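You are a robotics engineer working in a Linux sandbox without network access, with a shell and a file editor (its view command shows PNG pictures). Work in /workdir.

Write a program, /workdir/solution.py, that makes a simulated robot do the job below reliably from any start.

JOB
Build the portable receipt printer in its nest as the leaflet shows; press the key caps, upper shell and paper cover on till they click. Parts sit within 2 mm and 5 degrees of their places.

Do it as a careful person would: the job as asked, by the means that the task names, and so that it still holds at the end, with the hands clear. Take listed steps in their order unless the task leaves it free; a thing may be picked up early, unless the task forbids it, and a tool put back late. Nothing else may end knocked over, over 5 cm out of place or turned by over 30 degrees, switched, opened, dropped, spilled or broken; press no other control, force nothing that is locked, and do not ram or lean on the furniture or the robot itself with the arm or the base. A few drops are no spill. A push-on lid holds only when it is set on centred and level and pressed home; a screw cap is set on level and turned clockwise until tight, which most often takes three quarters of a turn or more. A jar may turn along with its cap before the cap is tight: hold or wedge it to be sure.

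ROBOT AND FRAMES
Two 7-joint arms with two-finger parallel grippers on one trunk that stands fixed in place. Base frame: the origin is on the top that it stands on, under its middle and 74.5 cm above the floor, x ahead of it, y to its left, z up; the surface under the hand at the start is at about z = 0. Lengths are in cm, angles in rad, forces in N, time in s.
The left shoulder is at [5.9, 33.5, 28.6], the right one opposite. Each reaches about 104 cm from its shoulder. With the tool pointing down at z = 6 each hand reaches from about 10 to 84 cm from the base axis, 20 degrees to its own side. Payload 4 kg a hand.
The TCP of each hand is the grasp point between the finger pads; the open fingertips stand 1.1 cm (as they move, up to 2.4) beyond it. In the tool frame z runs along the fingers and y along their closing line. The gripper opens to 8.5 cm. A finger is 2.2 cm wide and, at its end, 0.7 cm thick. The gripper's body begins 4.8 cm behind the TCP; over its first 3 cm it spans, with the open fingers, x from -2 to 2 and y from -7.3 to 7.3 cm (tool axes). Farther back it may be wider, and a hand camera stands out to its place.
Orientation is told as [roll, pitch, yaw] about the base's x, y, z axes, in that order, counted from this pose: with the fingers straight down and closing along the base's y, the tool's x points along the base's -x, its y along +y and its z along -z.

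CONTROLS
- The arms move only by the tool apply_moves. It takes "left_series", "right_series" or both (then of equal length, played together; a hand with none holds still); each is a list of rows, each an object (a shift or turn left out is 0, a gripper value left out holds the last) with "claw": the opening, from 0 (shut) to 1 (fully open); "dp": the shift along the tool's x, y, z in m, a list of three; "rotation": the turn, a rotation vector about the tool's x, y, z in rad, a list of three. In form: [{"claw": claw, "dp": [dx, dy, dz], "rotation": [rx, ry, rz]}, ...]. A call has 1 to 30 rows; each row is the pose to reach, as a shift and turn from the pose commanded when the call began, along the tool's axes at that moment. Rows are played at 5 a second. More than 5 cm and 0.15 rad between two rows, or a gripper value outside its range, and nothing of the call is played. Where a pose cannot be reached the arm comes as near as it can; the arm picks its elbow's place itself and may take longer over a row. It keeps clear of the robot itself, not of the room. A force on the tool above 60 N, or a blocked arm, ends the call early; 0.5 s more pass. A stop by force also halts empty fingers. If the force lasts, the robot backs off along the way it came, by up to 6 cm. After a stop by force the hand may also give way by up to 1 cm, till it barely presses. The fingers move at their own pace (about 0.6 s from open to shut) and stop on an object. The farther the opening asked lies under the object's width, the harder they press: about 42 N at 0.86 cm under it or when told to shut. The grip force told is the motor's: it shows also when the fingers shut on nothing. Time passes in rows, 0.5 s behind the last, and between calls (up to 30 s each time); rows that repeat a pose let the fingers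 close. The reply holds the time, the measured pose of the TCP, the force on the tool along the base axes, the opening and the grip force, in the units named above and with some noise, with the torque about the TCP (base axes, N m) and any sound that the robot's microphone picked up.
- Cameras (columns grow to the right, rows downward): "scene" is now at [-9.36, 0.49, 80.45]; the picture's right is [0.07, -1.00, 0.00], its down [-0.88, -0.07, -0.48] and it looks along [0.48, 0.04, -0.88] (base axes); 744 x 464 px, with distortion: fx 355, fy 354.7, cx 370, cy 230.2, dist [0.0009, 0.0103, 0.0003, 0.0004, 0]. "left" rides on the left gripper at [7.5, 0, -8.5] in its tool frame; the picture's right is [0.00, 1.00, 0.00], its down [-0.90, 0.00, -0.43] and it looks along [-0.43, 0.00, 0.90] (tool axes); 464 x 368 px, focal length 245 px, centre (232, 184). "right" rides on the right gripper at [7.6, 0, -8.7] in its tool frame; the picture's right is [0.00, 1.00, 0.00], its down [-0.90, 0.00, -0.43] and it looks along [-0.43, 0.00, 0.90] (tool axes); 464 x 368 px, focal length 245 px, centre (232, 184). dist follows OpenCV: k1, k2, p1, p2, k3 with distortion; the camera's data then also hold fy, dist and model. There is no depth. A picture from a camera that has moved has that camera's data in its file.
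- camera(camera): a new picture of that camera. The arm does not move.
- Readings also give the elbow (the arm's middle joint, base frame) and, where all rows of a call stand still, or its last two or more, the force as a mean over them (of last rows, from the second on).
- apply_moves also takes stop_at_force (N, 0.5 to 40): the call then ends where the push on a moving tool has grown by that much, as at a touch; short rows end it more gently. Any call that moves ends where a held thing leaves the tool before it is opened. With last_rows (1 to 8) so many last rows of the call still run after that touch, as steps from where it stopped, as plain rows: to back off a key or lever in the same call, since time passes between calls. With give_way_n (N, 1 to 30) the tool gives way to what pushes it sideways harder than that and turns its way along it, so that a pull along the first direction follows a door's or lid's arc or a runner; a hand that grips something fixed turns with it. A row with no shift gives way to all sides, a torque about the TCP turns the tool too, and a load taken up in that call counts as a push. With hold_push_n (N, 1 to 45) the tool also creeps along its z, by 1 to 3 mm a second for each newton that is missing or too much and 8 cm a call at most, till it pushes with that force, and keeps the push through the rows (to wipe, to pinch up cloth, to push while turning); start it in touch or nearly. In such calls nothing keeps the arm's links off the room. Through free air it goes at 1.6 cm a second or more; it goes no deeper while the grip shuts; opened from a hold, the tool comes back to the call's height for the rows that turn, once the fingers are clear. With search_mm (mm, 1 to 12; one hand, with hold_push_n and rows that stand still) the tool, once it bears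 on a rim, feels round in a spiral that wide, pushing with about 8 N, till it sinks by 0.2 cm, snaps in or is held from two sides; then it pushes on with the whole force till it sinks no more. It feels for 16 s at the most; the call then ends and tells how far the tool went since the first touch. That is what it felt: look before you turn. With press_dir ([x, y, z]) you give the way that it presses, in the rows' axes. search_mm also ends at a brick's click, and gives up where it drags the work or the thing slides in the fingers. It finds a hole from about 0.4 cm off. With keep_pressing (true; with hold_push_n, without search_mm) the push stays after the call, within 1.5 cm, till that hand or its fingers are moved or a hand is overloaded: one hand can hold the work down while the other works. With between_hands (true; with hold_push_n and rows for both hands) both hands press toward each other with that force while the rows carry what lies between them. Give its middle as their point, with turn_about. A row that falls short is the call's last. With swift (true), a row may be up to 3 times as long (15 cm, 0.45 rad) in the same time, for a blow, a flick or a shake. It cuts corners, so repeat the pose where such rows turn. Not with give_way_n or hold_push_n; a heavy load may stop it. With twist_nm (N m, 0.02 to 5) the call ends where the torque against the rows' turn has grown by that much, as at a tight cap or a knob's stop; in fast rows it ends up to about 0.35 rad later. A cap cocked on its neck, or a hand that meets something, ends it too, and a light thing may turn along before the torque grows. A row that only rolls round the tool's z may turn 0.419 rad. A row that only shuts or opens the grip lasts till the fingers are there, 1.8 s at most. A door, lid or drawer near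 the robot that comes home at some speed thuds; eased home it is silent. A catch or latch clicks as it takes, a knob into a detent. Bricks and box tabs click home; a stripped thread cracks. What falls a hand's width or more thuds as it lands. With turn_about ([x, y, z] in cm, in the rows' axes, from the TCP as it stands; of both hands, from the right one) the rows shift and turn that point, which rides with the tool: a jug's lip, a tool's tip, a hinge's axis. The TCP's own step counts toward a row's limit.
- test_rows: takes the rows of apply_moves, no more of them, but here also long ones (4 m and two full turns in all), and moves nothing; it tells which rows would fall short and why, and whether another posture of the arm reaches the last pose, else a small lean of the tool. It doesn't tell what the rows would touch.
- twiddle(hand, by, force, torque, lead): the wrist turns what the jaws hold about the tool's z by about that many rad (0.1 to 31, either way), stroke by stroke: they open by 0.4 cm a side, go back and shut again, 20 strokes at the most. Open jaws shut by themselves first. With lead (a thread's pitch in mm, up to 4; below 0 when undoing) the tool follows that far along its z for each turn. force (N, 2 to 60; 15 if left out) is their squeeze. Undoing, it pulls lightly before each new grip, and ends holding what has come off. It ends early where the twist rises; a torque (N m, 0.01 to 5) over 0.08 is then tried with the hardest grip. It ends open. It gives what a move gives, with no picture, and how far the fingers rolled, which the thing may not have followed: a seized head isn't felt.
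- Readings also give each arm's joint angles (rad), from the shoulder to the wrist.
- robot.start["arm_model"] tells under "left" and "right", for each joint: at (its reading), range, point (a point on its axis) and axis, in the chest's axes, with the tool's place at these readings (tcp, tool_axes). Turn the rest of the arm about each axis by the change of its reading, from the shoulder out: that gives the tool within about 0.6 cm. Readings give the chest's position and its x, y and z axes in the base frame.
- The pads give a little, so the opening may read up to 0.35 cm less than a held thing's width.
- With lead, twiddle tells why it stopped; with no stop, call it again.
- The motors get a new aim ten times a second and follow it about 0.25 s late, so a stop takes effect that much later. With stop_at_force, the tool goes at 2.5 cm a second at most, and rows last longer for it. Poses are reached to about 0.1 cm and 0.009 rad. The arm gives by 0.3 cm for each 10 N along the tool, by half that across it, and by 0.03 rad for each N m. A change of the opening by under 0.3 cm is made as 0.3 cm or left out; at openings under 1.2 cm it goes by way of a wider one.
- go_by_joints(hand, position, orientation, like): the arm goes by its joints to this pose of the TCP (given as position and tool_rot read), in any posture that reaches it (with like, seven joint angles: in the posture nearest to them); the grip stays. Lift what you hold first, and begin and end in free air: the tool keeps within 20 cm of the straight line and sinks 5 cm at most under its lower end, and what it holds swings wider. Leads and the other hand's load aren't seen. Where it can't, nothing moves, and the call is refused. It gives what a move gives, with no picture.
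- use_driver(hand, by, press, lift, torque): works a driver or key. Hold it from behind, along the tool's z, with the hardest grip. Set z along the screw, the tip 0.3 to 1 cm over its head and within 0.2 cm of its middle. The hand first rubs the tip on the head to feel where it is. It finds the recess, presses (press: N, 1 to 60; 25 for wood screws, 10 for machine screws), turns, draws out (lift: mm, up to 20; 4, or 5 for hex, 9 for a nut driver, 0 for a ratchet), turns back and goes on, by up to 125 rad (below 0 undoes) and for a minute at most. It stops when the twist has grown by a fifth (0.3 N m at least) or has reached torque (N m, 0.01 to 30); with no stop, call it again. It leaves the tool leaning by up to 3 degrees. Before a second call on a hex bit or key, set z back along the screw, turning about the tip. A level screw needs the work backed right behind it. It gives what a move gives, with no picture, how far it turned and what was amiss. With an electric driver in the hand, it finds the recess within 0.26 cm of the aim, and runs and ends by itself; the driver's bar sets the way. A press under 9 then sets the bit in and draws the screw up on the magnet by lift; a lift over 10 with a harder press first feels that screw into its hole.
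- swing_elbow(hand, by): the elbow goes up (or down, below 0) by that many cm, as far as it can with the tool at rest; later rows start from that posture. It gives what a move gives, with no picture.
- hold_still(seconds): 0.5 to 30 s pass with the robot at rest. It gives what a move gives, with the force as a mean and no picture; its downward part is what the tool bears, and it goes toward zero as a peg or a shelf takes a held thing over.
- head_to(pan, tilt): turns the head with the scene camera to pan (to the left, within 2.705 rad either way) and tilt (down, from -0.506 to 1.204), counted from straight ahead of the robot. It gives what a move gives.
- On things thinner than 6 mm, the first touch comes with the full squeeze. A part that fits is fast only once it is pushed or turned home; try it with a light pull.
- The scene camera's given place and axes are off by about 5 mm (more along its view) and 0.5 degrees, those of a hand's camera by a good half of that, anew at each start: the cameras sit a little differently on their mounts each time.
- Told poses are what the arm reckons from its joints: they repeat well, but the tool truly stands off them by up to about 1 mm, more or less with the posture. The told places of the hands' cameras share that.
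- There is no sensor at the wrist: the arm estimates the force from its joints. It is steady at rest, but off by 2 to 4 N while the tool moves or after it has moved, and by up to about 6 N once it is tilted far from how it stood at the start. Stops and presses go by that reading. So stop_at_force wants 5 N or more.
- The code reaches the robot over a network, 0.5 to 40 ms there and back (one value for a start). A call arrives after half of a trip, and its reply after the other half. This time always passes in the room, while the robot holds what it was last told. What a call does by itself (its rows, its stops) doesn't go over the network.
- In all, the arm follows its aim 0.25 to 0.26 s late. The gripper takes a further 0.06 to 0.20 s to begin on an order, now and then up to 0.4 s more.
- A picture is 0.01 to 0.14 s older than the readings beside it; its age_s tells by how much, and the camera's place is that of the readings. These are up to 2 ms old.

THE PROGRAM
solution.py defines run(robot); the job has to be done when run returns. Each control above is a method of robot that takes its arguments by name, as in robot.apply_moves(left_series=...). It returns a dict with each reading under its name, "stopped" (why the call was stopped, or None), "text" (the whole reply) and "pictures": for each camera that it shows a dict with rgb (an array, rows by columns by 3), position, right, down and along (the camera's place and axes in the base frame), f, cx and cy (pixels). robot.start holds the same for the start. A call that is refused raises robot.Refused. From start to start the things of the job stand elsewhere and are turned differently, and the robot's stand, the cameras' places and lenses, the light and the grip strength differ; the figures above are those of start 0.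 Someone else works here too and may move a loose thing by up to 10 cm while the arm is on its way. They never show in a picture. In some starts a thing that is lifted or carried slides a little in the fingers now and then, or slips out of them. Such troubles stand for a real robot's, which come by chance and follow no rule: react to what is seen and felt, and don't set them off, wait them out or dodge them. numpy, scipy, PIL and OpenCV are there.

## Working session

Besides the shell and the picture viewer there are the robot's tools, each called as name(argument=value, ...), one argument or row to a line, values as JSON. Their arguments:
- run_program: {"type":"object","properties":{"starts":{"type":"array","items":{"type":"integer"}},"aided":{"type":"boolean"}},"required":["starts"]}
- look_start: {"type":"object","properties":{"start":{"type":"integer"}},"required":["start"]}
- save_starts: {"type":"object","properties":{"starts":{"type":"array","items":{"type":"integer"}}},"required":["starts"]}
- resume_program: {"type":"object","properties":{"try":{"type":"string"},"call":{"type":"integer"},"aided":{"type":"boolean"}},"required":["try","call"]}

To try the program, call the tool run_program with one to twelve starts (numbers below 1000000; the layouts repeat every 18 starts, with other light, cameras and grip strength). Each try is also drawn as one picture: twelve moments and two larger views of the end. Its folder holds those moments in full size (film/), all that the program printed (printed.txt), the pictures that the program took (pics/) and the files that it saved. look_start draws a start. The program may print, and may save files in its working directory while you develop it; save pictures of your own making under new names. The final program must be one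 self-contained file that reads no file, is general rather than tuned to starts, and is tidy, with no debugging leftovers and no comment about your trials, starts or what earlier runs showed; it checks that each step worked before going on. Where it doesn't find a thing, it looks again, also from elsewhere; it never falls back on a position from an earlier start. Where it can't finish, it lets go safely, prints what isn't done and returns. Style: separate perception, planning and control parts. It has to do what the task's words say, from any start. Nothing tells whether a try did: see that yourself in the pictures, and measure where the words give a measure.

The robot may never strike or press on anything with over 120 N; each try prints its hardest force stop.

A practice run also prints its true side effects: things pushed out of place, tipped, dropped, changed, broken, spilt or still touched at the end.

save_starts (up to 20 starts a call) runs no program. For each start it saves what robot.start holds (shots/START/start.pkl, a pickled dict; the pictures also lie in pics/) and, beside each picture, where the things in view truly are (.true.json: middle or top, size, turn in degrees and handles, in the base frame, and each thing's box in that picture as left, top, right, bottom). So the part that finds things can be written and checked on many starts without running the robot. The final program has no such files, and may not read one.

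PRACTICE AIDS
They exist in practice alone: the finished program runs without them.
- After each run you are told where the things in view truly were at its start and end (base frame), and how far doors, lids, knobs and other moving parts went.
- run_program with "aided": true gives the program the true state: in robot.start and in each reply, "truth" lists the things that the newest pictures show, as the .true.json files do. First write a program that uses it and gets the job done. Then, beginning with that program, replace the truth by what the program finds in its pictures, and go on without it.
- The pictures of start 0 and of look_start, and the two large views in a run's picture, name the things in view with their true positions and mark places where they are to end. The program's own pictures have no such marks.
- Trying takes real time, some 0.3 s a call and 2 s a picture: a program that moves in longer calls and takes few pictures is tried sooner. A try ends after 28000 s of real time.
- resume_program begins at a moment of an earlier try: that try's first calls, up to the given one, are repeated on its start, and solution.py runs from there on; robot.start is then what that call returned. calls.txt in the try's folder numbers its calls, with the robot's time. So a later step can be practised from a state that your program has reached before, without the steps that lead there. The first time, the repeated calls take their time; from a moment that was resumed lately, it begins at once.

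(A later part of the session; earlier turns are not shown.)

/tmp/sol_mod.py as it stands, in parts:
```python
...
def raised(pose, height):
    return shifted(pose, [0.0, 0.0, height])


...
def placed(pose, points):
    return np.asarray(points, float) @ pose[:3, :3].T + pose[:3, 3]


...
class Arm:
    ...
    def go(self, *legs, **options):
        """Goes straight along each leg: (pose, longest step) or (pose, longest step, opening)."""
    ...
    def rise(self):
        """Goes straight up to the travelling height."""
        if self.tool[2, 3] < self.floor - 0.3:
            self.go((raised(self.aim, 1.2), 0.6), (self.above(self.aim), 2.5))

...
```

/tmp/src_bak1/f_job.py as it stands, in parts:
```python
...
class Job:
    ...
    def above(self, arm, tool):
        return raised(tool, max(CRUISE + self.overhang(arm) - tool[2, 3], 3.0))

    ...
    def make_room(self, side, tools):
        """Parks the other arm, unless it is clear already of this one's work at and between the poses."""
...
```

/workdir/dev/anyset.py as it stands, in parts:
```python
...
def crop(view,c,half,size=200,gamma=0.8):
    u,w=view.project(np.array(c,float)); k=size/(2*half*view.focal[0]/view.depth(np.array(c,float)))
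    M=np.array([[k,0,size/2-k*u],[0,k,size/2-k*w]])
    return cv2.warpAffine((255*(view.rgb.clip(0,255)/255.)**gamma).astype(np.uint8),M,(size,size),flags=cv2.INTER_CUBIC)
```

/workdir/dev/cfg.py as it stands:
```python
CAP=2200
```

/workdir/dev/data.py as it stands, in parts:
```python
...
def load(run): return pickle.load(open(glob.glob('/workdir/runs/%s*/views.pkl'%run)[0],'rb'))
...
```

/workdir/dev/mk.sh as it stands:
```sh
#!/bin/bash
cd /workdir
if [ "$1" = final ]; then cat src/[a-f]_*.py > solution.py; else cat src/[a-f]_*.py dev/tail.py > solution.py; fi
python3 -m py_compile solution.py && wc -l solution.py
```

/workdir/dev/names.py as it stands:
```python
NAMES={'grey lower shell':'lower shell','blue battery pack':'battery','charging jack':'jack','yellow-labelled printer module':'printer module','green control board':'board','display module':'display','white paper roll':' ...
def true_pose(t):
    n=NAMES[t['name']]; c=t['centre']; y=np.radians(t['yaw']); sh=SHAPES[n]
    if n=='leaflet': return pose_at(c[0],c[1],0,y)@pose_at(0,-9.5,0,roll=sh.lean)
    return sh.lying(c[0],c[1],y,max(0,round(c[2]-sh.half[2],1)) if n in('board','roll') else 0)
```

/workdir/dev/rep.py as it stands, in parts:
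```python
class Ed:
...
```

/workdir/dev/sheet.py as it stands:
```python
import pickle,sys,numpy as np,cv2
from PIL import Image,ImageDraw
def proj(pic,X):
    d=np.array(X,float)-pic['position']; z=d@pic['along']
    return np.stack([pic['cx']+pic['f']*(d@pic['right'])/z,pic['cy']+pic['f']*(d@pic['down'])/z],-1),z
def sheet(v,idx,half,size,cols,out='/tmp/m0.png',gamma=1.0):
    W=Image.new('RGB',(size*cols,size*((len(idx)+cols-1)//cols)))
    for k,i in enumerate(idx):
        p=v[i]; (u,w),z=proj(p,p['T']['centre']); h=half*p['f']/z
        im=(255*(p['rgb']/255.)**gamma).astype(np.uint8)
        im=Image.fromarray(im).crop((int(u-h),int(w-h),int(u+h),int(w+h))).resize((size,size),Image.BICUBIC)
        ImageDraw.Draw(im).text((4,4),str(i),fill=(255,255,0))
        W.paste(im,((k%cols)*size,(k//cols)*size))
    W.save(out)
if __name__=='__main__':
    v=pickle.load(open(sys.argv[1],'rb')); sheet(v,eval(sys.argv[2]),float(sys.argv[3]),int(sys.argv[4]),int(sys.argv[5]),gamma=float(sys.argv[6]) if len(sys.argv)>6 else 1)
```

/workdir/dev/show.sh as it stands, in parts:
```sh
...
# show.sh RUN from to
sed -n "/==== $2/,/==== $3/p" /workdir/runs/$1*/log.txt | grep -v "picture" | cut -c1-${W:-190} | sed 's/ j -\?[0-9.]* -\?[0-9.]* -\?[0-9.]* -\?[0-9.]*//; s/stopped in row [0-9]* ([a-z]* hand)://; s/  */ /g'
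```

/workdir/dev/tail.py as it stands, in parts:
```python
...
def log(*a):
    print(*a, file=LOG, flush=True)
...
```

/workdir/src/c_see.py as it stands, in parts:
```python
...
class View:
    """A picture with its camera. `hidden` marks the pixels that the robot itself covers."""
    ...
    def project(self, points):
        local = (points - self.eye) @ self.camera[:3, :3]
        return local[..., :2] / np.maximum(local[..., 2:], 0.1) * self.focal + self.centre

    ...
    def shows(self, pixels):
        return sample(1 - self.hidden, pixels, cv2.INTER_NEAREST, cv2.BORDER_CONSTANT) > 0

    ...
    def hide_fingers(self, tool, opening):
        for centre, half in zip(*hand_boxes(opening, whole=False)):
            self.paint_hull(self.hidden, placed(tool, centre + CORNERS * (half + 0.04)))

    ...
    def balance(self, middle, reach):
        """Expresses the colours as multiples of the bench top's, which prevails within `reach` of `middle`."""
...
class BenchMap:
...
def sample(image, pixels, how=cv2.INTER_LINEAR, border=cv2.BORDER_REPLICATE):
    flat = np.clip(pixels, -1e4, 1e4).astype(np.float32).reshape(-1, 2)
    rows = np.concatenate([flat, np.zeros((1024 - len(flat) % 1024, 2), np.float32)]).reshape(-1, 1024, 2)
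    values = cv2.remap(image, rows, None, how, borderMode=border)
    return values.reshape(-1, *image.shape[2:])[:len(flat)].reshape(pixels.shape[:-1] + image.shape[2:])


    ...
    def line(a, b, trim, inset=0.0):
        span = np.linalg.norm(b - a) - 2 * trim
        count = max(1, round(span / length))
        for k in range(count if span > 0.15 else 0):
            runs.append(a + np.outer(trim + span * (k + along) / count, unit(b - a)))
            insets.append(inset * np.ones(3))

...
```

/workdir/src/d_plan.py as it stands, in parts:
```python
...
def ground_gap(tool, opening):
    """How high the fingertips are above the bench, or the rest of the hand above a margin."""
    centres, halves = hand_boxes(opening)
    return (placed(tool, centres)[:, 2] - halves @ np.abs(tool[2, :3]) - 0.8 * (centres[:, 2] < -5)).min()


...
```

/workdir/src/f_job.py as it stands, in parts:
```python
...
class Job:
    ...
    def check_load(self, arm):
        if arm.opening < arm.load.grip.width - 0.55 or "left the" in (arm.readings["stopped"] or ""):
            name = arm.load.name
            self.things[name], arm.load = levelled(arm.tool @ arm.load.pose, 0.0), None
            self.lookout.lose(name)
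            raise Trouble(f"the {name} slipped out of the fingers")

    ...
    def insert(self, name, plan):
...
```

```bash
cd /workdir && sed -n 163,218p src/e_control.py; sed -n 232,380p src/d_plan.py
```

```text
class Mover:
    """Takes the two arms about the room along the planner's ways."""

    def __init__(self, robot, planner):
        self.planner = planner
        readings = dict(robot.start)
        self.arms = {side: Arm(robot, side, planner.limbs[side], readings) for side in SIDES}

    def fence(self):
        for arm in self.arms.values():
            self.planner.fence(arm.side, arm.polar)

    def travel(self, arm, goal, opening=None, then=()):
        """Takes a clear way to the goal and the opening, if the arm can also go on through the steps that follow."""
        narrow = opening and min(arm.opening, opening)
        width, other_arm = narrow or arm.opening, self.arms[other_side(arm.side)].spheres
        tools = np.array([goal, *(tool for tool, _ in then)])
        if mutual_gaps(arm.limb.spheres(tools, hand_spheres(opening or width, arm.load)), other_arm).min() < 1.0:
            return False
        for _ in range(2):
            ways = self.planner.ways(arm.side, arm.polar, arm.limb.polar(goal), width, arm.load, arm.floor, other_arm)
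            for way in islice(ways, 0, 30, 5):
                steps = [(tool, narrow) for tool in way] + [(way[-1], opening)]
                playable, reachable = arm.try_out([*steps, *then])
                if playable:
                    return arm.play(steps)
                if not reachable:
                    break
            if not arm.unwind(1.25):
                break
        return False

    def make_room(self, arm, tools):
        """Parks the other arm, unless it is clear already of this one's work at and between the poses."""
        idle, busy = self.arms[other_side(arm.side)], arm.swept(map(arm.limb.polar, tools))
        if mutual_gaps(idle.spheres, busy) < 9 and not self.park(idle, busy, 2):
            for polar in self.planner.parking(idle.side, idle.polar, busy)[:1]:
                if mutual_gaps(arm.spheres, idle.swept([polar])) < 3:       # this arm has to let the other pass
                    self.park(arm, idle.swept([polar]))
            self.park(idle, busy)

    def park(self, arm, busy, tries=8):
        return any(polar_distance(polar, arm.polar) < 3 or self.travel(arm, arm.limb.tools(polar)[0])
                   for polar in self.planner.parking(arm.side, arm.polar, busy)[:tries])

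    def visit(self, arm, tool, opening=FULL_OPENING, then=(), later=()):
        """Takes an empty hand to a pose, with the other arm out of its way there and at the `later` poses."""
        self.make_room(arm, [tool, *later])
        return self.travel(arm, tool, opening, then) and (not arm.unwind(1.9) or self.travel(arm, tool, opening, then))

    def withdraw(self, point):
        """Takes both hands well away from a point of the bench."""
        for arm in self.arms.values():
            if np.linalg.norm(arm.tool[:2, 3] - point[:2]) < 30:
                self.park(arm, beads(point, point + [0, 0, 40], 14, 4))
    # ---- grips

    def holds(self, name, tilts, seating):
        """The part's grips, each with its cost and the tool's pose in the part's frame."""
        shape = SHAPES[name]
        for (rank, grip), flip, tilt in product(enumerate(shape.grips), (0, PI)[:1 + (shape.fold == 1)], tilts):
            corner = 1.1 * abs(np.sin(tilt))
            clear_below = not seating and grip.width > 2 * shape.half[int(grip.direction > 0)] - 0.4
            height = max(grip.tip, corner + 0.1 - shape.rests[0]) if clear_below else grip.tip + corner
            tip = pose_at(grip.x, grip.y, height, grip.direction - PI / 2 + flip, tilt)
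            cost = 0.5 * rank + 5 * abs(tilt) + (grip.risk if seating else 0.0)
            if np.isfinite(cost):
                yield cost, grip, tip @ FINGERS_DOWN @ pose_at(z=-fingertip(grip.width))

    def righting_holds(self, name):
        """Holds for a toppled part. The best lean one way, so that the part stands up when the hand leans the other."""
        shape, pose = SHAPES[name], self.things[name]
        middle = placed(pose, shape.middle)
        lines = pose[:3, :3].T if shape.fold else np.array([[0, 0, 1], unit(np.cross(pose[:3, 2], [0, 0, 1])), pose[:3, 2]])
        # A lean, the fingers' depth below the middle, and how far they stand to one side of it.
        styles = [(lean, 0.45, 1.1 * np.sign(lean)) for lean in LEANS] + list(product([0.0], (0.45, 0.0), (0.0, 0.7, -0.7)))
        for (line, half), flip, (lean, depth, aside) in product(zip(lines, shape.half), (0, PI), styles):
            if abs(line[2]) < 0.6:
                yaw = np.arctan2(line[1], line[0]) - PI / 2 + flip
                corner = pose_at(*middle[:2], max(middle[2] - depth, 0.12), yaw, lean) @ FINGERS_DOWN
                hold = inverse(pose) @ corner @ pose_at(aside, 0, -fingertip(2 * half))
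                cost = 5 * np.arccos(attitude(hold)[2, 2]) - 3 * depth + abs(aside)
                yield cost, Grip(0, 0, 0, 0, 2 * half, NO_ROOM, 0), hold

    def stands(self, name, pose, side, grip, hold, spares, least=0.2, widest=FULL_OPENING):
        """Where the tool can hold a part that lies at `pose`: (cost, the part's pose, opening), the cheapest first."""
        found = []
        for turn in SHAPES[name].turns:
            tool = pose @ turn @ hold
            strain = self.strain(side, tool, widest) if ground_gap(tool, grip.width) > 0.04 else np.inf
            if not np.isfinite(strain):
                continue
            shut_gap = self.bench_gap(hand_boxes(grip.width), tool, name) + 0.2
            for spare in spares if shut_gap > least else ():
                opening = min(grip.width + spare, FULL_OPENING)
                gap = min(shut_gap, self.bench_gap(hand_boxes(opening), tool, name))
                if gap > least:
                    found.append((strain + shortfall(gap, 0.9, 2.5) + 0.6 * (spares[0] - spare), pose @ turn, opening))
        return sorted(found, key=first)

    def seat_of(self, name):
        seat = SHAPES[name].seat
        return self.things[seat.host] @ seat.pose

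    def seat_near(self, name):
        """The pose in its seat that a part is at, but for what pictures can't tell apart; None if it is elsewhere."""
        for turn in SHAPES[name].turns:
            shift, angle = offset(SHAPES[name], self.seat_of(name) @ turn, self.things[name])
            if shift < 0.3 and angle < 0.08:
                return self.seat_of(name) @ turn

    def seatings(self, name):
        """For each hold with which a hand can seat the part: the plans that lack only the pick. Upright holds if possible."""
        found = []
        for tilts in ((0.0,), (0.2, -0.2, 0.35, -0.35)):
            for side, (cost, grip, hold) in product(SIDES, self.holds(name, tilts, True)):
                puts = self.stands(name, raised(self.seat_of(name), grip.release), side, grip, hold, (0.5,), -0.1)
                found += [[Plan(cost + put[0], side, grip, hold, None, None, put[1], True) for put in puts[:8]]] if puts else []
            if any(plans[0].cost < 5 for plans in found):
                break
        return found

    def picks(self, name, pose, side, grip, hold):
        """Where the tool can take a part. Inside the printer the fingers have little room."""
        widest = min(grip.width + 1.8, FULL_OPENING)
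        found = self.stands(name, pose, side, grip, hold, (1.8, 1.0), 0.2, widest)
        if not found and np.linalg.norm(pose[:2, 3] - self.things["nest"][:2, 3]) < 9:
            return self.stands(name, pose, side, grip, hold, (0.6,), -0.2, widest)
        return found

    def swing(self, side, tool, other_tool):
        return abs(self.limbs[side].polar(tool)[3] - self.limbs[side].polar(other_tool)[3])

    def direct(self, name, pose, seatings):
        """Plans that take the part from `pose` straight to its seat."""
        plans = []
        for puts in seatings:
            side, grip, hold = puts[0][1:4]
            for (cost, part, opening), put in product(self.picks(name, pose, side, grip, hold)[:12], puts):
                cost += put.cost + 0.15 * self.swing(side, part @ hold, put.goal @ hold)
                plans.append(put._replace(cost=cost, opening=opening, pick=part @ hold))
        return plans

    def free_spots(self, name, room):
        """Places on the bare bench that may have room for the part and the fingers; roomy ones near the nest first."""
        nest, shape = self.things["nest"][:3, 3], SHAPES[name]
        points = np.c_[pixel_grid((-42, -42), (43, 43), 3).reshape(-1, 2) + nest[:2], np.zeros(29 ** 2)]
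        spheres = np.c_[points, np.full(len(points), shape.radius)][:, None]
        body = np.concatenate([TRUNK, *(limb.column for limb in self.limbs.values())])
        apart = np.minimum(self.room_gaps(spheres + [0, 0, 0, 6]), mutual_gaps(spheres, body) - 5)
        gaps = np.minimum(room(points) - shape.radius, apart)
        possible = np.minimum(room(points) - shape.half[:2].min(), apart) > 1.2
        nearest = np.min([np.linalg.norm(points - limb.shoulder * [1, 1, 0], axis=1) for limb in self.limbs.values()], axis=0)
        spots, wanted = [], 10 if len(shape.lies) > 1 else 5     # standing a toppled part up takes more room
        for k in np.argsort(shortfall(gaps, wanted, 60) + np.linalg.norm(points - nest, axis=1) + 20 * (nearest < 27)):
            if possible[k] and all(np.linalg.norm(points[k] - spot) > 6 for spot in spots):
                spots.append(points[k])
        return spots[:10]

    def stops(self, name, seatings):
        """Poses for a part on the bench, each with its cost. Given seatings, it must be able to go on to its seat."""
        shape, room = SHAPES[name], self.room(name)
        footprint = np.c_[pixel_grid((-1, -1), (1.1, 1.1), 0.25).reshape(-1, 2), np.zeros(81)] * shape.half
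        for rank, spot in enumerate(self.free_spots(name, room)):
            for yaw in np.arange(0, 2 * PI / shape.fold, PI / 4) if shape.fold else [0.0]:
                pose = shape.lying(*spot[:2], yaw, 0.0)
                if room(placed(pose, footprint)).min() < 1.0:
                    continue
                onward = min((plan.cost for plan in self.direct(name, pose, seatings)), default=np.inf) if seatings else 0.0
                if np.isfinite(onward):
                    yield onward + 0.2 * rank, pose

    def leeway(self, plan, goal):
        """For a part that is not yet set down upright: what it costs to take it again, leaning the other way."""
        if goal[2, 2] > 0.95:
            return 0.0
        again = min((goal @ plan.hold @ pose_at(pitch=way * np.ptp(LEANS)) for way in (-1, 1)), key=lambda tool: tool[2, 2])
        return min(self.strain(plan.side, again), 6.0)

    def via_bench(self, name, picks, seatings=()):
        """Completes plans that end with the part in the hand: it is set down at a handy place. The cheapest first."""
        plans = []
        for onward, stop in self.stops(name, seatings) if picks else ():
            for plan in picks:
                pose = stop @ attitude(plan.hold)
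                pose = raised(pose, max(-SHAPES[name].bottom(pose), 0.1 - ground_gap(pose @ plan.hold, plan.grip.width)))
                for put_cost, goal, _ in self.stands(name, pose, plan.side, plan.grip, plan.hold, (1.0,))[:2]:
                    swing = self.swing(plan.side, plan.pick, goal @ plan.hold)
                    cost = plan.cost + put_cost + onward + self.leeway(plan, goal) + 0.15 * swing
                    plans.append(plan._replace(cost=cost, goal=goal))
            if len(plans) > 24 * len(picks):
                break
        return sorted(plans, key=first)

    def staged(self, name, seatings):
        """Plans that take the part by any grip, if need be with the tool tilted, and set it down at a handier place."""
        pose = self.things[name]
        holds = chain(self.holds(name, (0.0, 0.25, -0.25, 0.5, -0.5, *LEANS), False),
                      self.righting_holds(name) if is_toppled(pose) else ())
        picks = [Plan(cost + stand[0], side, grip, hold, stand[2], stand[1] @ hold, None, False)
                 for side, (cost, grip, hold) in product(SIDES, holds) for stand in self.picks(name, pose, side, grip, hold)[:4]]
        return self.via_bench(name, sorted(picks, key=first)[:8], seatings)

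    def drags(self, name):
```

```bash
cd /workdir && cat > /tmp/e3.py <<'EOF'
import sys; sys.path.insert(0,'/workdir/dev')
from rep import Ed
e=Ed('f_job.py')
e('''        self.mover.make_room(arm, [hover, arm.above(put)])
        arrived''','''        self.check_load(arm)
        self.mover.make_room(arm, [hover, arm.above(put)])
        arrived''')
e('''                if not arm.go((raised(put, -0.8), 0.25), stop_at_force=6):
''','''                depth = max(ground_gap(put, grip.width) + 0.5, 0.8)     # if the part has slid up, the fingers feel the bench
                if not arm.go((raised(put, -depth), 0.25), stop_at_force=6):
''')
e('''        arm.rise()
        self.check_load(arm)

    def drag_clear''','''        arm.rise()
        self.check_load(arm)

    def drag_clear''')
EOF
python3 /tmp/e3.py && sed -n '/    def check_load/,/    def line_up/p' src/f_job.py && grep -n "stopped" src/*.py && grep -h "left the tool" runs/0[34]*/log.txt | sed 's/.*stopped in/stopped in/' | sed 's/row [0-9]*/row N/' | sort | uniq -c
```

```text
    def check_load(self, arm):
        if arm.opening < arm.load.grip.width - 0.55 or "left the" in (arm.readings["stopped"] or ""):
            name = arm.load.name
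            self.things[name], arm.load = levelled(arm.tool @ arm.load.pose, 0.0), None
            self.lookout.lose(name)
            raise Trouble(f"the {name} slipped out of the fingers")

    def carry(self, arm, hover, put):
        """Takes the part in the hand to a pose from which it can go on to `put`. Tells whether it got there."""
        self.check_load(arm)
        self.mover.make_room(arm, [hover, arm.above(put)])
        arrived = self.mover.travel(arm, hover, then=[(arm.above(put), None), (put, None)])
        self.check_load(arm)
        return arrived

    # ---- putting it down

    def let_go(self, arm, spare):
        name, pose, grip = arm.load
        self.things[name], arm.load = arm.tool @ pose, None
        hover = arm.above(arm.aim)
        arm.go((arm.aim, 1, max(grip.width + spare, 1.3)), (raised(arm.aim, 1.2), 0.7), (hover, 2.5), (hover, 1, FULL_OPENING))

    def set_down(self, arm):
        """Sets the part in the hand down on the bench; one that is due where it can be taken on to its seat."""
        name, pose, grip = arm.load
        held = [Plan(0.0, arm.side, grip, inverse(pose), arm.opening, arm.tool, None, False)]
        seatings = self.planner.seatings(name) if name == self.lookout.due[0] else []
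        plans = self.planner.via_bench(name, held, seatings) or self.planner.via_bench(name, held)
        for plan in plans[:8]:
            put = plan.goal @ plan.hold
            if self.carry(arm, arm.above(put), put):
                arm.go((raised(put, 2.0), 1.5), (raised(put, 1.2), 0.4))
                depth = max(ground_gap(put, grip.width) + 0.5, 0.8)     # if the part has slid up, the fingers feel the bench
                if not arm.go((raised(put, -depth), 0.25), stop_at_force=6):
                    self.let_go(arm, 1.0)
                    self.things[name] = levelled(plan.goal, 0.0)
                    if plan.goal[2, 2] < 0.995 or plan.goal[2, 3] > 0.3:
                        self.lookout.lose(name)
                    return
                arm.rise()
        raise Trouble(f"there is no way to set the {name} down")

    def free_hands(self):
        """Lifts the hands clear, and sets down what they hold."""
        for arm in self.arms.values():
            try:
                arm.rise()
                if arm.load:
                    self.check_load(arm)
                    self.set_down(arm)
            except Trouble:
                pass

    # ---- seating it

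    def line_up(self, arm, turn):
src/e_control.py:79:        done = not reply["stopped"] and "out of reach" not in reply["text"]
src/f_job.py:467:        if arm.opening < arm.load.grip.width - 0.55 or "left the" in (arm.readings["stopped"] or ""):
     21 stopped in row N (left hand): the held thing left the tool 
     30 stopped in row N (right hand): the held thing left the tool 
```

```bash
cd /workdir && cat > /tmp/e4.py <<'EOF'
import sys; sys.path.insert(0,'/workdir/dev')
from rep import Ed
e=Ed('f_job.py')
e('''                arm.go((raised(put, 2.0), 1.5), (raised(put, 1.2), 0.4))
''','''                arm.go((raised(put, 2.0), 1.5), (raised(put, 1.2), 0.4))
                self.check_load(arm)
''')
EOF
python3 /tmp/e4.py && python3 - <<'EOF'
import pickle
print([l for l in open('/workdir/runs/042_start341/log.txt') if '====' in l][:5])
EOF
ls runs/042_start341/state_*; echo "CAP=600; RESUME='/workdir/runs/042_start341/state_115.pkl'; CALL=115; STOP='board'" > dev/cfg.py && bash dev/mk.sh
```

```text
['==== lower shell at call 46\n', '==== jack at call 66\n', '==== battery at call 83\n', '==== printer module at call 115\n', '==== board at call 232\n']
runs/042_start341/state_115.pkl
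runs/042_start341/state_232.pkl
runs/042_start341/state_250.pkl
runs/042_start341/state_268.pkl
runs/042_start341/state_288.pkl
runs/042_start341/state_307.pkl
runs/042_start341/state_333.pkl
runs/042_start341/state_352.pkl
runs/042_start341/state_46.pkl
runs/042_start341/state_66.pkl
runs/042_start341/state_83.pkl
2443 solution.py
```

resume_program(
  try="042_start341",
  call=115,
  aided=true,
)

```text
start 341: the program ran to its end; ended at 270 s after 31 calls; force stops 0; side effects: none; picture: runs/043_start341/film.png
truly, at the start (base frame, cm): grey lower shell middle [27.2, 24.6, 1.4], turned -87.0 degrees; blue battery pack middle [24.4, 40.6, 1.0], turned -83.0 degrees; charging jack middle [46.1, 10.9, 0.6], turned 137.0 degrees; yellow-labelled printer module middle [12.8, 2.7, 1.6], turned 179.0 degrees; green control board middle [43.9, 25.2, 1.9], turned -95.0 degrees; display module middle [41.0, -34.4, 0.6], turned 5.0 degrees; white paper roll middle [27.2, -30.4, 1.5], turned 102.0 degrees; green key cap middle [25.8, -21.4, 0.6], turned 60.0 degrees; red key cap middle [43.8, 4.8, 0.6], turned 116.0 degrees; orange upper shell middle [23.4, -6.8, 1.3], turned 93.0 degrees; smoked paper cover middle [43.9, -21.0, 0.6], turned 25.0 degrees; roll cradle middle [31.8, -21.0, 0.6], turned -90.0 degrees; leaflet middle [62.7, 6.0, 13.3], turned -90.0 degrees; yellow parts bin middle [65.8, 58.0, 3.8], turned -90.0 degrees; black parts bin middle [65.8, -44.0, 3.8], turned -90.0 degrees
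truly, at the end (base frame, cm): grey lower shell middle [31.8, 6.0, 2.2], turned -90.0 degrees; blue battery pack middle [29.6, 6.0, 2.0], turned -90.0 degrees; charging jack middle [25.8, 6.0, 1.6], turned -180.0 degrees; yellow-labelled printer module middle [36.2, 6.0, 2.7], turned 90.0 degrees; green control board middle [43.9, 25.2, 1.9], turned -95.0 degrees; display module middle [41.0, -34.4, 0.6], turned 5.0 degrees; white paper roll middle [27.2, -30.4, 1.5], turned 102.0 degrees; green key cap middle [25.8, -21.4, 0.6], turned 60.0 degrees; red key cap middle [43.8, 4.8, 0.6], turned 116.0 degrees; orange upper shell middle [23.4, -6.8, 1.3], turned 93.0 degrees; smoked paper cover middle [43.9, -21.0, 0.6], turned 25.0 degrees; leaflet middle [62.7, 6.0, 13.3], turned -90.0 degrees; roll cradle middle [31.8, -21.0, 0.6], turned -90.0 degrees
```

```bash
cd /workdir && grep -v "picture" runs/043_start341/log.txt | cut -c1-210 | head -70
```

```text
==== printer module at call 115
next_part printer module
approach printer module 
  [117] 224.9 r n13  [12.74, 2.62, 9.06] yaw 3.13 F [-1.3, 1.1, -0.1] o 8.53 j 1.7 0.5 0.4 -1.0  
      best printer module q0.70 n66 [12.83  2.59  0.02] vs truth [ 0.03 -0.14 -0.02] 0.5
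      best printer module q0.71 n66 [12.83  2.59  0.02] vs truth [ 0.03 -0.14 -0.02] 0.5
      fit printer module q0.71 n66 [-0.11  0.08  0.02] [-0.  -0.  -0.1] vs truth [ 0.03 -0.14 -0.02] 0.5 | guess [-0.08 -0.06 -0.03] 0.6
take printer module right cost 7.6 grip [0.   0.   1.75 1.57 5.5 ] open 7.3 tilt 0.00 final False
  [119] 228.8 r n4  [12.87, 2.56, 6.35] yaw 3.14 F [-1.1, 1.9, 1.4] o 7.31 j 1.7 0.5 0.4 -1.0  
      fit printer module q0.52 n61 [ 0.07 -0.01  0.01] [-0. -0.  0.] vs truth [-0.04 -0.13 -0.01] 0.5 | guess [ 0.03 -0.14 -0.02] 0.5
  [121] 230.7 r n6 stop_=8 [12.73, 2.59, 3.75] yaw 3.14 F [-1.4, 1.2, 0.1] o 7.31 j 1.6 0.6 0.3 -1.0  
  [122] 231.8 r n2  [12.83, 2.62, 3.77] yaw 3.14 F [-0.7, 1.4, 1.0] o 5.65 j 1.6 0.6 0.3 -0.9  
  [123] 233.5 r n6  [12.76, 2.55, 10.4] yaw 3.14 F [-2.6, 1.8, 0.7] o 5.65 j 1.7 0.5 0.4 -1.1  
set_down right
  [125] 237.8 r n13  [40.91, -9.13, 10.33] yaw 1.57 F [-2.9, 1.3, 0.5] o 5.62 j 1.2 0.7 0.8 -1.6  
  [126] 239.7 r n7  [40.92, -9.08, 4.95] yaw 1.57 F [1.0, -0.6, 2.1] o 5.62 j 1.1 0.7 0.7 -1.5  
  [127] 242.8 r n14 stop_=6 [40.81, -9.05, 2.51] yaw 1.57 F [-2.6, 1.4, 0.2] o 5.62 j 1.1 0.8 0.7 -1.4 stopped in row 13 (right hand): FORCE 
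  [128] 245.2 r n7  [40.84, -9.02, 9.02] yaw 1.57 F [-1.0, 0.3, -0.8] o 8.53 j 1.1 0.7 0.8 -1.5  
next_part printer module
approach printer module 
  [130] 248.6 r n13  [35.66, 5.95, 10.97] yaw 3.14 F [-1.0, 0.5, 1.2] o 8.53 j 1.2 0.7 0.4 -0.6  
      fit nest q0.80 n270 [ 0.05 -0.07  0.03] [-0.  -0.  -0.1]  | guess 
      fit lower shell q0.75 n149 [-0.01  0.    0.01] [-0.  -0.  -0.1] vs truth [ 0.04 -0.1  -0.25] -0.1 | guess [ 0.04 -0.11 -0.26] -0.1
review 
      fit lower shell q0.82 n150 [-0.    0.05  0.1 ] [ 0.3  0.2 -0. ] vs truth [ 0.08 -0.1  -0.16] -0.1 | guess [ 0.04 -0.1  -0.26] -0.1
      fit jack q0.78 n14 [-0.02  0.01  0.  ] [ 0.  -0.1  0.4] vs truth [-0.03 -0.17  0.02] 0.1 | guess [-0.05 -0.16  0.01] -0.3
      fit battery q0.88 n28 [ 0.04 -0.01  0.04] [-0.3 -0.   0.3] vs truth [ 0.04 -0.11  0.03] -0.2 | guess [ 0.04 -0.08 -0.02] -0.5
  [133] 251.4 r n5  [40.33, -9.1, 8.98] yaw 3.14 F [-1.4, 1.2, 0.9] o 8.53 j 0.9 0.6 0.4 -0.3  
      best printer module q0.80 n60 [40.89 -9.13  0.02] vs truth [-0.04 -0.13 -0.02] -0.0
      best printer module q0.80 n60 [40.89 -9.13  0.02] vs truth [-0.04 -0.13 -0.02] -0.0
      fit printer module q0.80 n60 [-0.08 -0.    0.02] [ 0. -0. -0.] vs truth [-0.04 -0.13 -0.02] -0.0 | guess [-0.04 -0.05 -0.04] 0.0
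      fit red cap q0.76 n21 [-0.01 -0.05  0.  ] [ 0.  0. -0.] vs truth [ 0.   -0.03 -0.01] 0.0 | guess [ 0.02  0.02 -0.01] 0.0
      fit cover q0.86 n24 [ 0.04 -0.01  0.01] [-0.   0.  -0.1] vs truth [ 0.06 -0.16  0.  ] 0.1 | guess [ 0.02 -0.17 -0.01] 0.2
take printer module right cost 0.8 grip [0.   0.6  2.35 0.   7.1 ] open 8.5 tilt 0.00 final True
  [135] 254.8 r n4  [40.32, -9.15, 6.48] yaw 3.14 F [-2.3, 0.8, 1.6] o 8.53 j 0.9 0.6 0.4 -0.3  
      fit printer module q0.71 n59 [0.01 0.04 0.  ] [-0.   0.   0.1] vs truth [-0.08 -0.12 -0.01] 0.1 | guess [-0.04 -0.13 -0.02] -0.0
  [137] 256.4 r n5 stop_=8 [40.28, -9.09, 4.02] yaw 3.14 F [0.2, -0.4, 1.9] o 8.53 j 0.8 0.7 0.3 -0.2  
  [138] 258.2 r n2  [40.3, -9.08, 4.05] yaw 3.14 F [0.8, 0.0, 2.2] o 7.09 j 0.8 0.7 0.3 -0.2  
  [139] 260.0 r n6  [40.26, -9.12, 10.7] yaw 3.14 F [-2.0, 1.5, -0.9] o 7.09 j 0.9 0.5 0.4 -0.3  
insert printer module right cost 0.8 grip [0.   0.6  2.35 0.   7.1 ] open 8.5 tilt 0.00 final True
  [141] 261.2 r n3  [35.53, -6.1, 10.61] yaw 3.14 F [-1.4, -0.1, 1.3] o 7.09 j 1.0 0.5 0.4 -0.4  
      fit printer module q0.61 n58 [-0.08 -0.05  0.1 ] [-0.6 -0.  -0.2] vs truth [ 0.02 -0.18  0.04] -0.2 | guess [-0.01 -0.1  -0.06] 0.0
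  [143] 264.0 r n10  [35.54, 5.91, 7.22] yaw 3.13 F [-1.2, 0.9, 1.5] o 7.09 j 1.2 0.7 0.4 -0.6  
  [144] 267.4 r n15 stop_=6 [35.56, 5.91, 5.1] yaw 3.13 F [-2.5, 0.3, 2.7] o 7.09 j 1.1 0.8 0.4 -0.6 stopped in row 14 (right hand): FORCE 
      lowered True [ 0.07 -0.02 -0.03] [ 0.1 -0.   0.4]
  [145] 269.5 r n6  [35.49, 5.96, 9.02] yaw 3.13 F [0.1, 1.0, 0.8] o 8.5 j 1.2 0.7 0.4 -0.6  
      fit nest q0.78 n233 [0.01 0.   0.04] [-0.  -0.   0.1]  | guess 
      fit printer module q0.87 n51 [-0.02 -0.14  0.13] [-0.1  0.1 -0.4] vs truth [-0.02 -0.13  0.03] -0.4 | guess [-0.15 -0.12 -0.1 ] -0.1
      confirmed printer module True [-0.02 -0.14  0.  ] [ 0.   0.  -0.4]
==== board at call 146
END seated 4 clock 269.5 pics 7 cpu 12
```

```bash
cd /workdir && cat dev/rect.py | head -40; python3 - <<'EOF'
from PIL import Image
ims=[]
for n,b in (('149_left',(130,80,410,260)),('152_left',(140,95,330,295)),('218_left',(140,50,330,290))):
    p=Image.open('/workdir/runs/041_start328/pics/%s.png'%n).crop(b); p=p.point(lambda v:int(255*(v/255)**0.6)); ims.append(p.resize((p.width*3,p.height*3),Image.BICUBIC))
im=Image.new('RGB',(sum(i.width for i in ims),max(i.height for i in ims))); x=0
for i in ims: im.paste(i,(x,0)); x+=i.width
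im.save('/tmp/bay.png')
EOF
```

```text
import sys; sys.path.insert(0,'/workdir/dev')
from sheet import *
def rect(p,c,yaw,z,hx,hy,res,gamma=0.7,grid=1.0):
    xs=np.arange(-hx,hx,1/res)+0.5/res; ys=np.arange(hy,-hy,-1/res)-0.5/res
    X,Y=np.meshgrid(xs,ys); cs,sn=np.cos(yaw),np.sin(yaw)
    W=np.stack([c[0]+cs*X-sn*Y,c[1]+sn*X+cs*Y,np.full_like(X,z)],-1)
    uv,_=proj(p,W); uv=uv.astype(np.float32)
    im=cv2.remap(p['rgb'],uv[...,0],uv[...,1],cv2.INTER_CUBIC)
    im=(255*(im/255.)**gamma).astype(np.uint8); ov=im.copy()
    for x in np.arange(-int(hx),int(hx)+1,grid):
        u=int(round((x+hx)*res)); cv2.line(ov,(u,0),(u,im.shape[0]),(255,0,0) if x==0 else (0,255,255),1); cv2.putText(im,str(int(x)),(u+2,12),0,0.4,(255,0,0),1)
    for y in np.arange(-int(hy),int(hy)+1,grid):
        u=int(round((hy-y)*res)); cv2.line(ov,(0,u),(im.shape[1],u),(255,0,0) if y==0 else (0,255,255),1); cv2.putText(im,str(int(y)),(0,u-2),0,0.4,(255,0,0),1)
    return cv2.addWeighted(im,0.7,ov,0.3,0)
def hcat(ims):
    h=max(i.shape[0] for i in ims)
    return np.concatenate([np.pad(i,((0,h-i.shape[0]),(0,0),(0,0))) for i in ims],1)
```

View /tmp/bay.png

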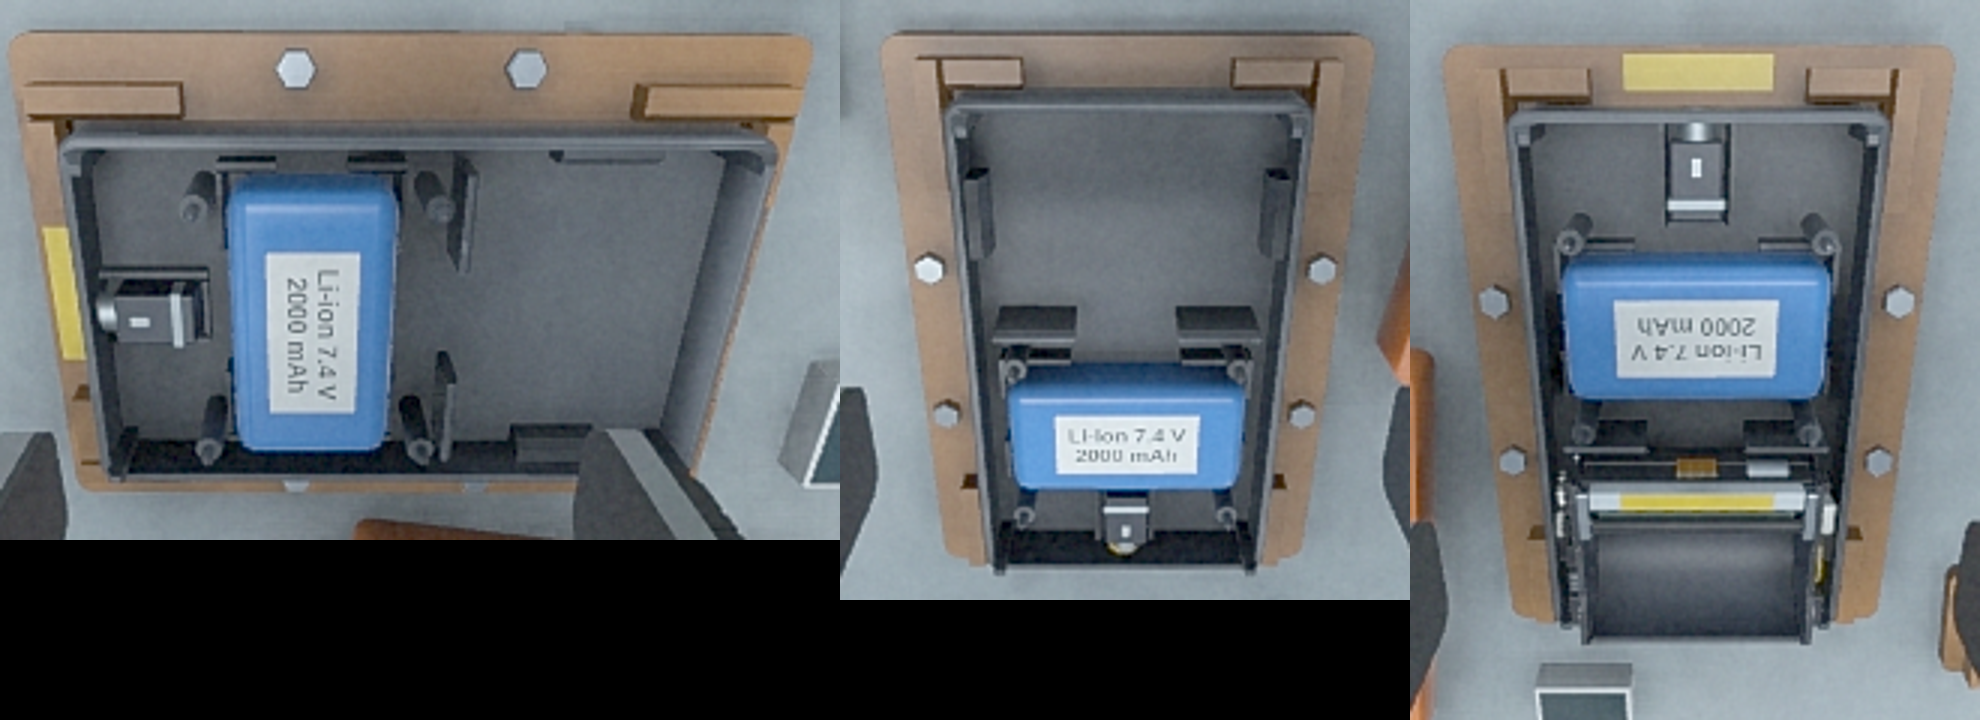

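```bash
cd /workdir && cat > /tmp/gd.py <<'EOF'
import sys,pickle,glob,cv2
sys.path.insert(0,'/tmp')
import numpy as np, sol_mod as S
items=[]
for f in sorted(glob.glob('/workdir/runs/042*/views.pkl'))+sorted(glob.glob('/workdir/runs/035*/views.pkl')):
    for v in pickle.load(open(f,'rb')):
        if 'lower shell' in v['seated'] and 'printer module' not in v['seated'] and not v['load']:
            fs=[x for x in v['fits'] if x[0]=='lower shell' and x[3]>0.7]
            if not fs: continue
            view=S.View(v['pic'],v['tool']@v['mount']); view.hide_fingers(v['tool'],v['opening']); view.balance(v['tool'][:3,3],20)
            items.append((view,fs[-1][2]))
print(len(items))
res=50; xs=np.arange(-4.6,4.6,1/res); ys=np.arange(7.7,0.3,-1/res); X,Y=np.meshgrid(xs,ys)
outs=[]
for z in (0.24,0.9,1.3,1.6):
    acc=np.zeros(X.shape+(3,)); w=np.zeros(X.shape)
    for view,P in items:
        pts=S.placed(P,np.stack([X,Y,np.full_like(X,z)],-1)); px=view.project(pts); ok=view.shows(px)
        acc+=S.sample(view.balanced,px,cv2.INTER_CUBIC)*ok[...,None]; w+=ok
    im=acc/np.maximum(w,1)[...,None]; outs.append(im)
    g=im.mean(2)
    for x0 in (-3.9,3.9):
        prof=g[:,np.abs(xs-x0)<0.1].mean(1); d=np.gradient(cv2.GaussianBlur(prof[:,None],(0,0),2)[:,0])
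        sel=lambda a,b:(ys>a)&(ys<b)
        print(z,x0,[ (round(ys[sel(a,b)][np.abs(d[sel(a,b)]).argmax()],2), round(float(np.abs(d[sel(a,b)]).max())*50,2)) for a,b in ((2.4,3.8),(4.8,6.2))])
ims=[]
for im in outs:
    u=np.clip(im/0.9,0,1)**0.8*255; u=np.ascontiguousarray(u.astype(np.uint8))
    for y in range(1,8): r=int((7.7-y)*res); cv2.line(u,(0,r),(14,r),(255,0,0),1); cv2.line(u,(215,r),(245,r),(255,0,0),1); cv2.putText(u,str(y),(250,r+4),0,0.4,(255,0,0),1)
    ims.append(u)
cv2.imwrite('/tmp/gd.png',cv2.resize(np.concatenate([np.concatenate(ims[:2],1),np.concatenate(ims[2:],1)],0)[...,::-1],None,fx=1.5,fy=1.5))
EOF
timeout 570 python3 /tmp/gd.py
```

```text
87
0.24 -3.9 [(np.float64(3.2), 0.77), (np.float64(5.52), 0.22)]
0.24 3.9 [(np.float64(3.2), 0.82), (np.float64(5.56), 0.36)]
0.9 -3.9 [(np.float64(3.26), 1.0), (np.float64(5.34), 0.27)]
0.9 3.9 [(np.float64(3.26), 0.88), (np.float64(5.5), 0.31)]
1.3 -3.9 [(np.float64(3.18), 1.52), (np.float64(5.42), 0.69)]
1.3 3.9 [(np.float64(3.18), 1.17), (np.float64(5.42), 0.98)]
1.6 -3.9 [(np.float64(3.14), 0.78), (np.float64(5.34), 0.41)]
1.6 3.9 [(np.float64(3.16), 0.65), (np.float64(5.34), 0.65)]
```

View /tmp/gd.png

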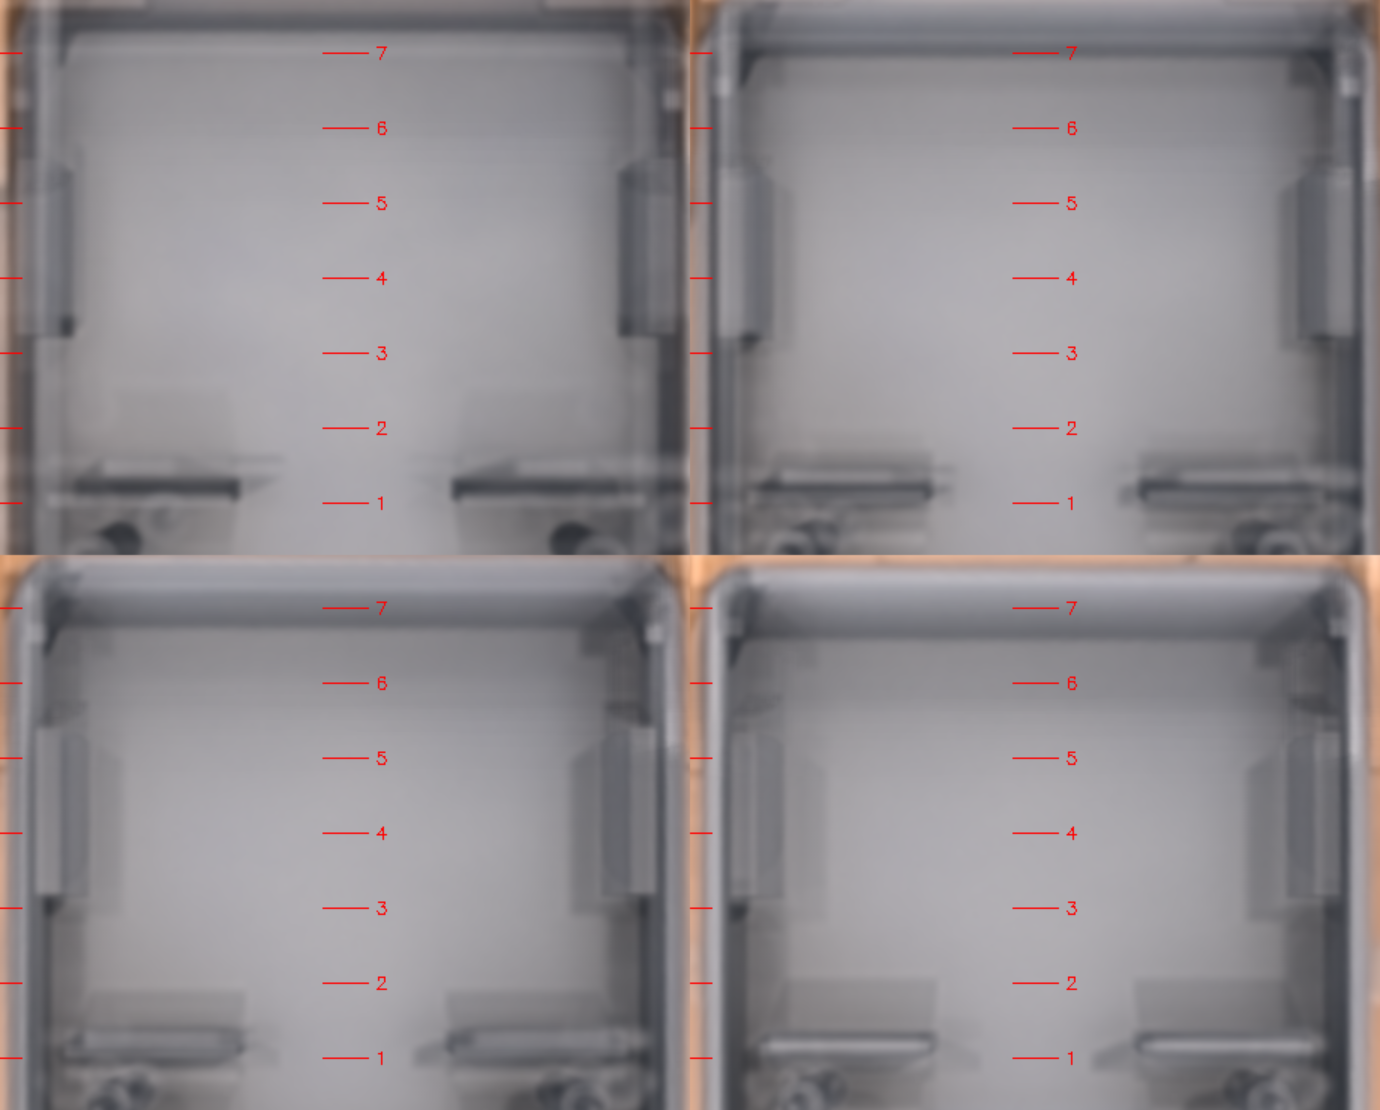

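```bash
cd /workdir && echo "CAP=2200" > dev/cfg.py && bash dev/mk.sh final && cp solution.py /tmp/final_044.py && cp -r src /tmp/src_044 && grep -n "print(\|open(\|truth\|pickle" solution.py; diff /tmp/final_041.py solution.py
```

```text
2303 solution.py
2287:            print(f"The hands are not clear: {trouble}.")
2296:            print(f"Stopped: {trouble}.")
2299:            print(f"Not mounted: {', '.join(self.lookout.due)}.")
640c640,641
<         blobs *= np.clip(6 * (uu * vv - uv ** 2) / ((uu + vv) ** 2 + 1e-9), 0, 1) * (np.linalg.norm(flat - middle[:2], axis=-1) < reach)
---
>         blobs *= np.clip(6 * (uu * vv - uv ** 2) / ((uu + vv) ** 2 + 1e-9), 0, 1)
>         blobs *= np.linalg.norm(flat - middle[:2], axis=-1) < reach
1080a1082
>         sphere = np.array([[*point[:2], 1, reach]])
1082,1083c1084
<                     if name not in (skip, *TALL) and sphere_gaps(np.array([[*point[:2], 1, reach]]), SHAPES[name], levelled(pose, 0)) < 0),
<                    default=0.0)
---
>                     if name not in (skip, *TALL) and sphere_gaps(sphere, SHAPES[name], levelled(pose, 0)) < 0), default=0.0)
1780,1781c1781,1782
<         return (y < (14 if abs(x) > 22 else -1.5)
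<                 and all(thing_gap(name, pose, other, self.things[other]) > -0.35 for other in self.sure - {name} if other in self.things))
---
>         gaps = (thing_gap(name, pose, other, self.things[other]) for other in self.sure - {name} if other in self.things)
>         return y < (14 if abs(x) > 22 else -1.5) and all(gap > -0.35 for gap in gaps)
1822c1823,1824
<             choices += [(cost + 0.04 * distance, arm, tool) for cost, tool in self.planner.viewpoints(arm.side, point, 15, winding)[:3]]
---
>             viewpoints = self.planner.viewpoints(arm.side, point, 15, winding)[:3]
>             choices += [(cost + 0.04 * distance, arm, tool) for cost, tool in viewpoints]
2115a2118
>         self.check_load(arm)
2139c2142,2144
<                 if not arm.go((raised(put, -0.8), 0.25), stop_at_force=6):
---
>                 self.check_load(arm)
>                 depth = max(ground_gap(put, grip.width) + 0.5, 0.8)     # if the part has slid up, the fingers feel the bench
>                 if not arm.go((raised(put, -depth), 0.25), stop_at_force=6):
```

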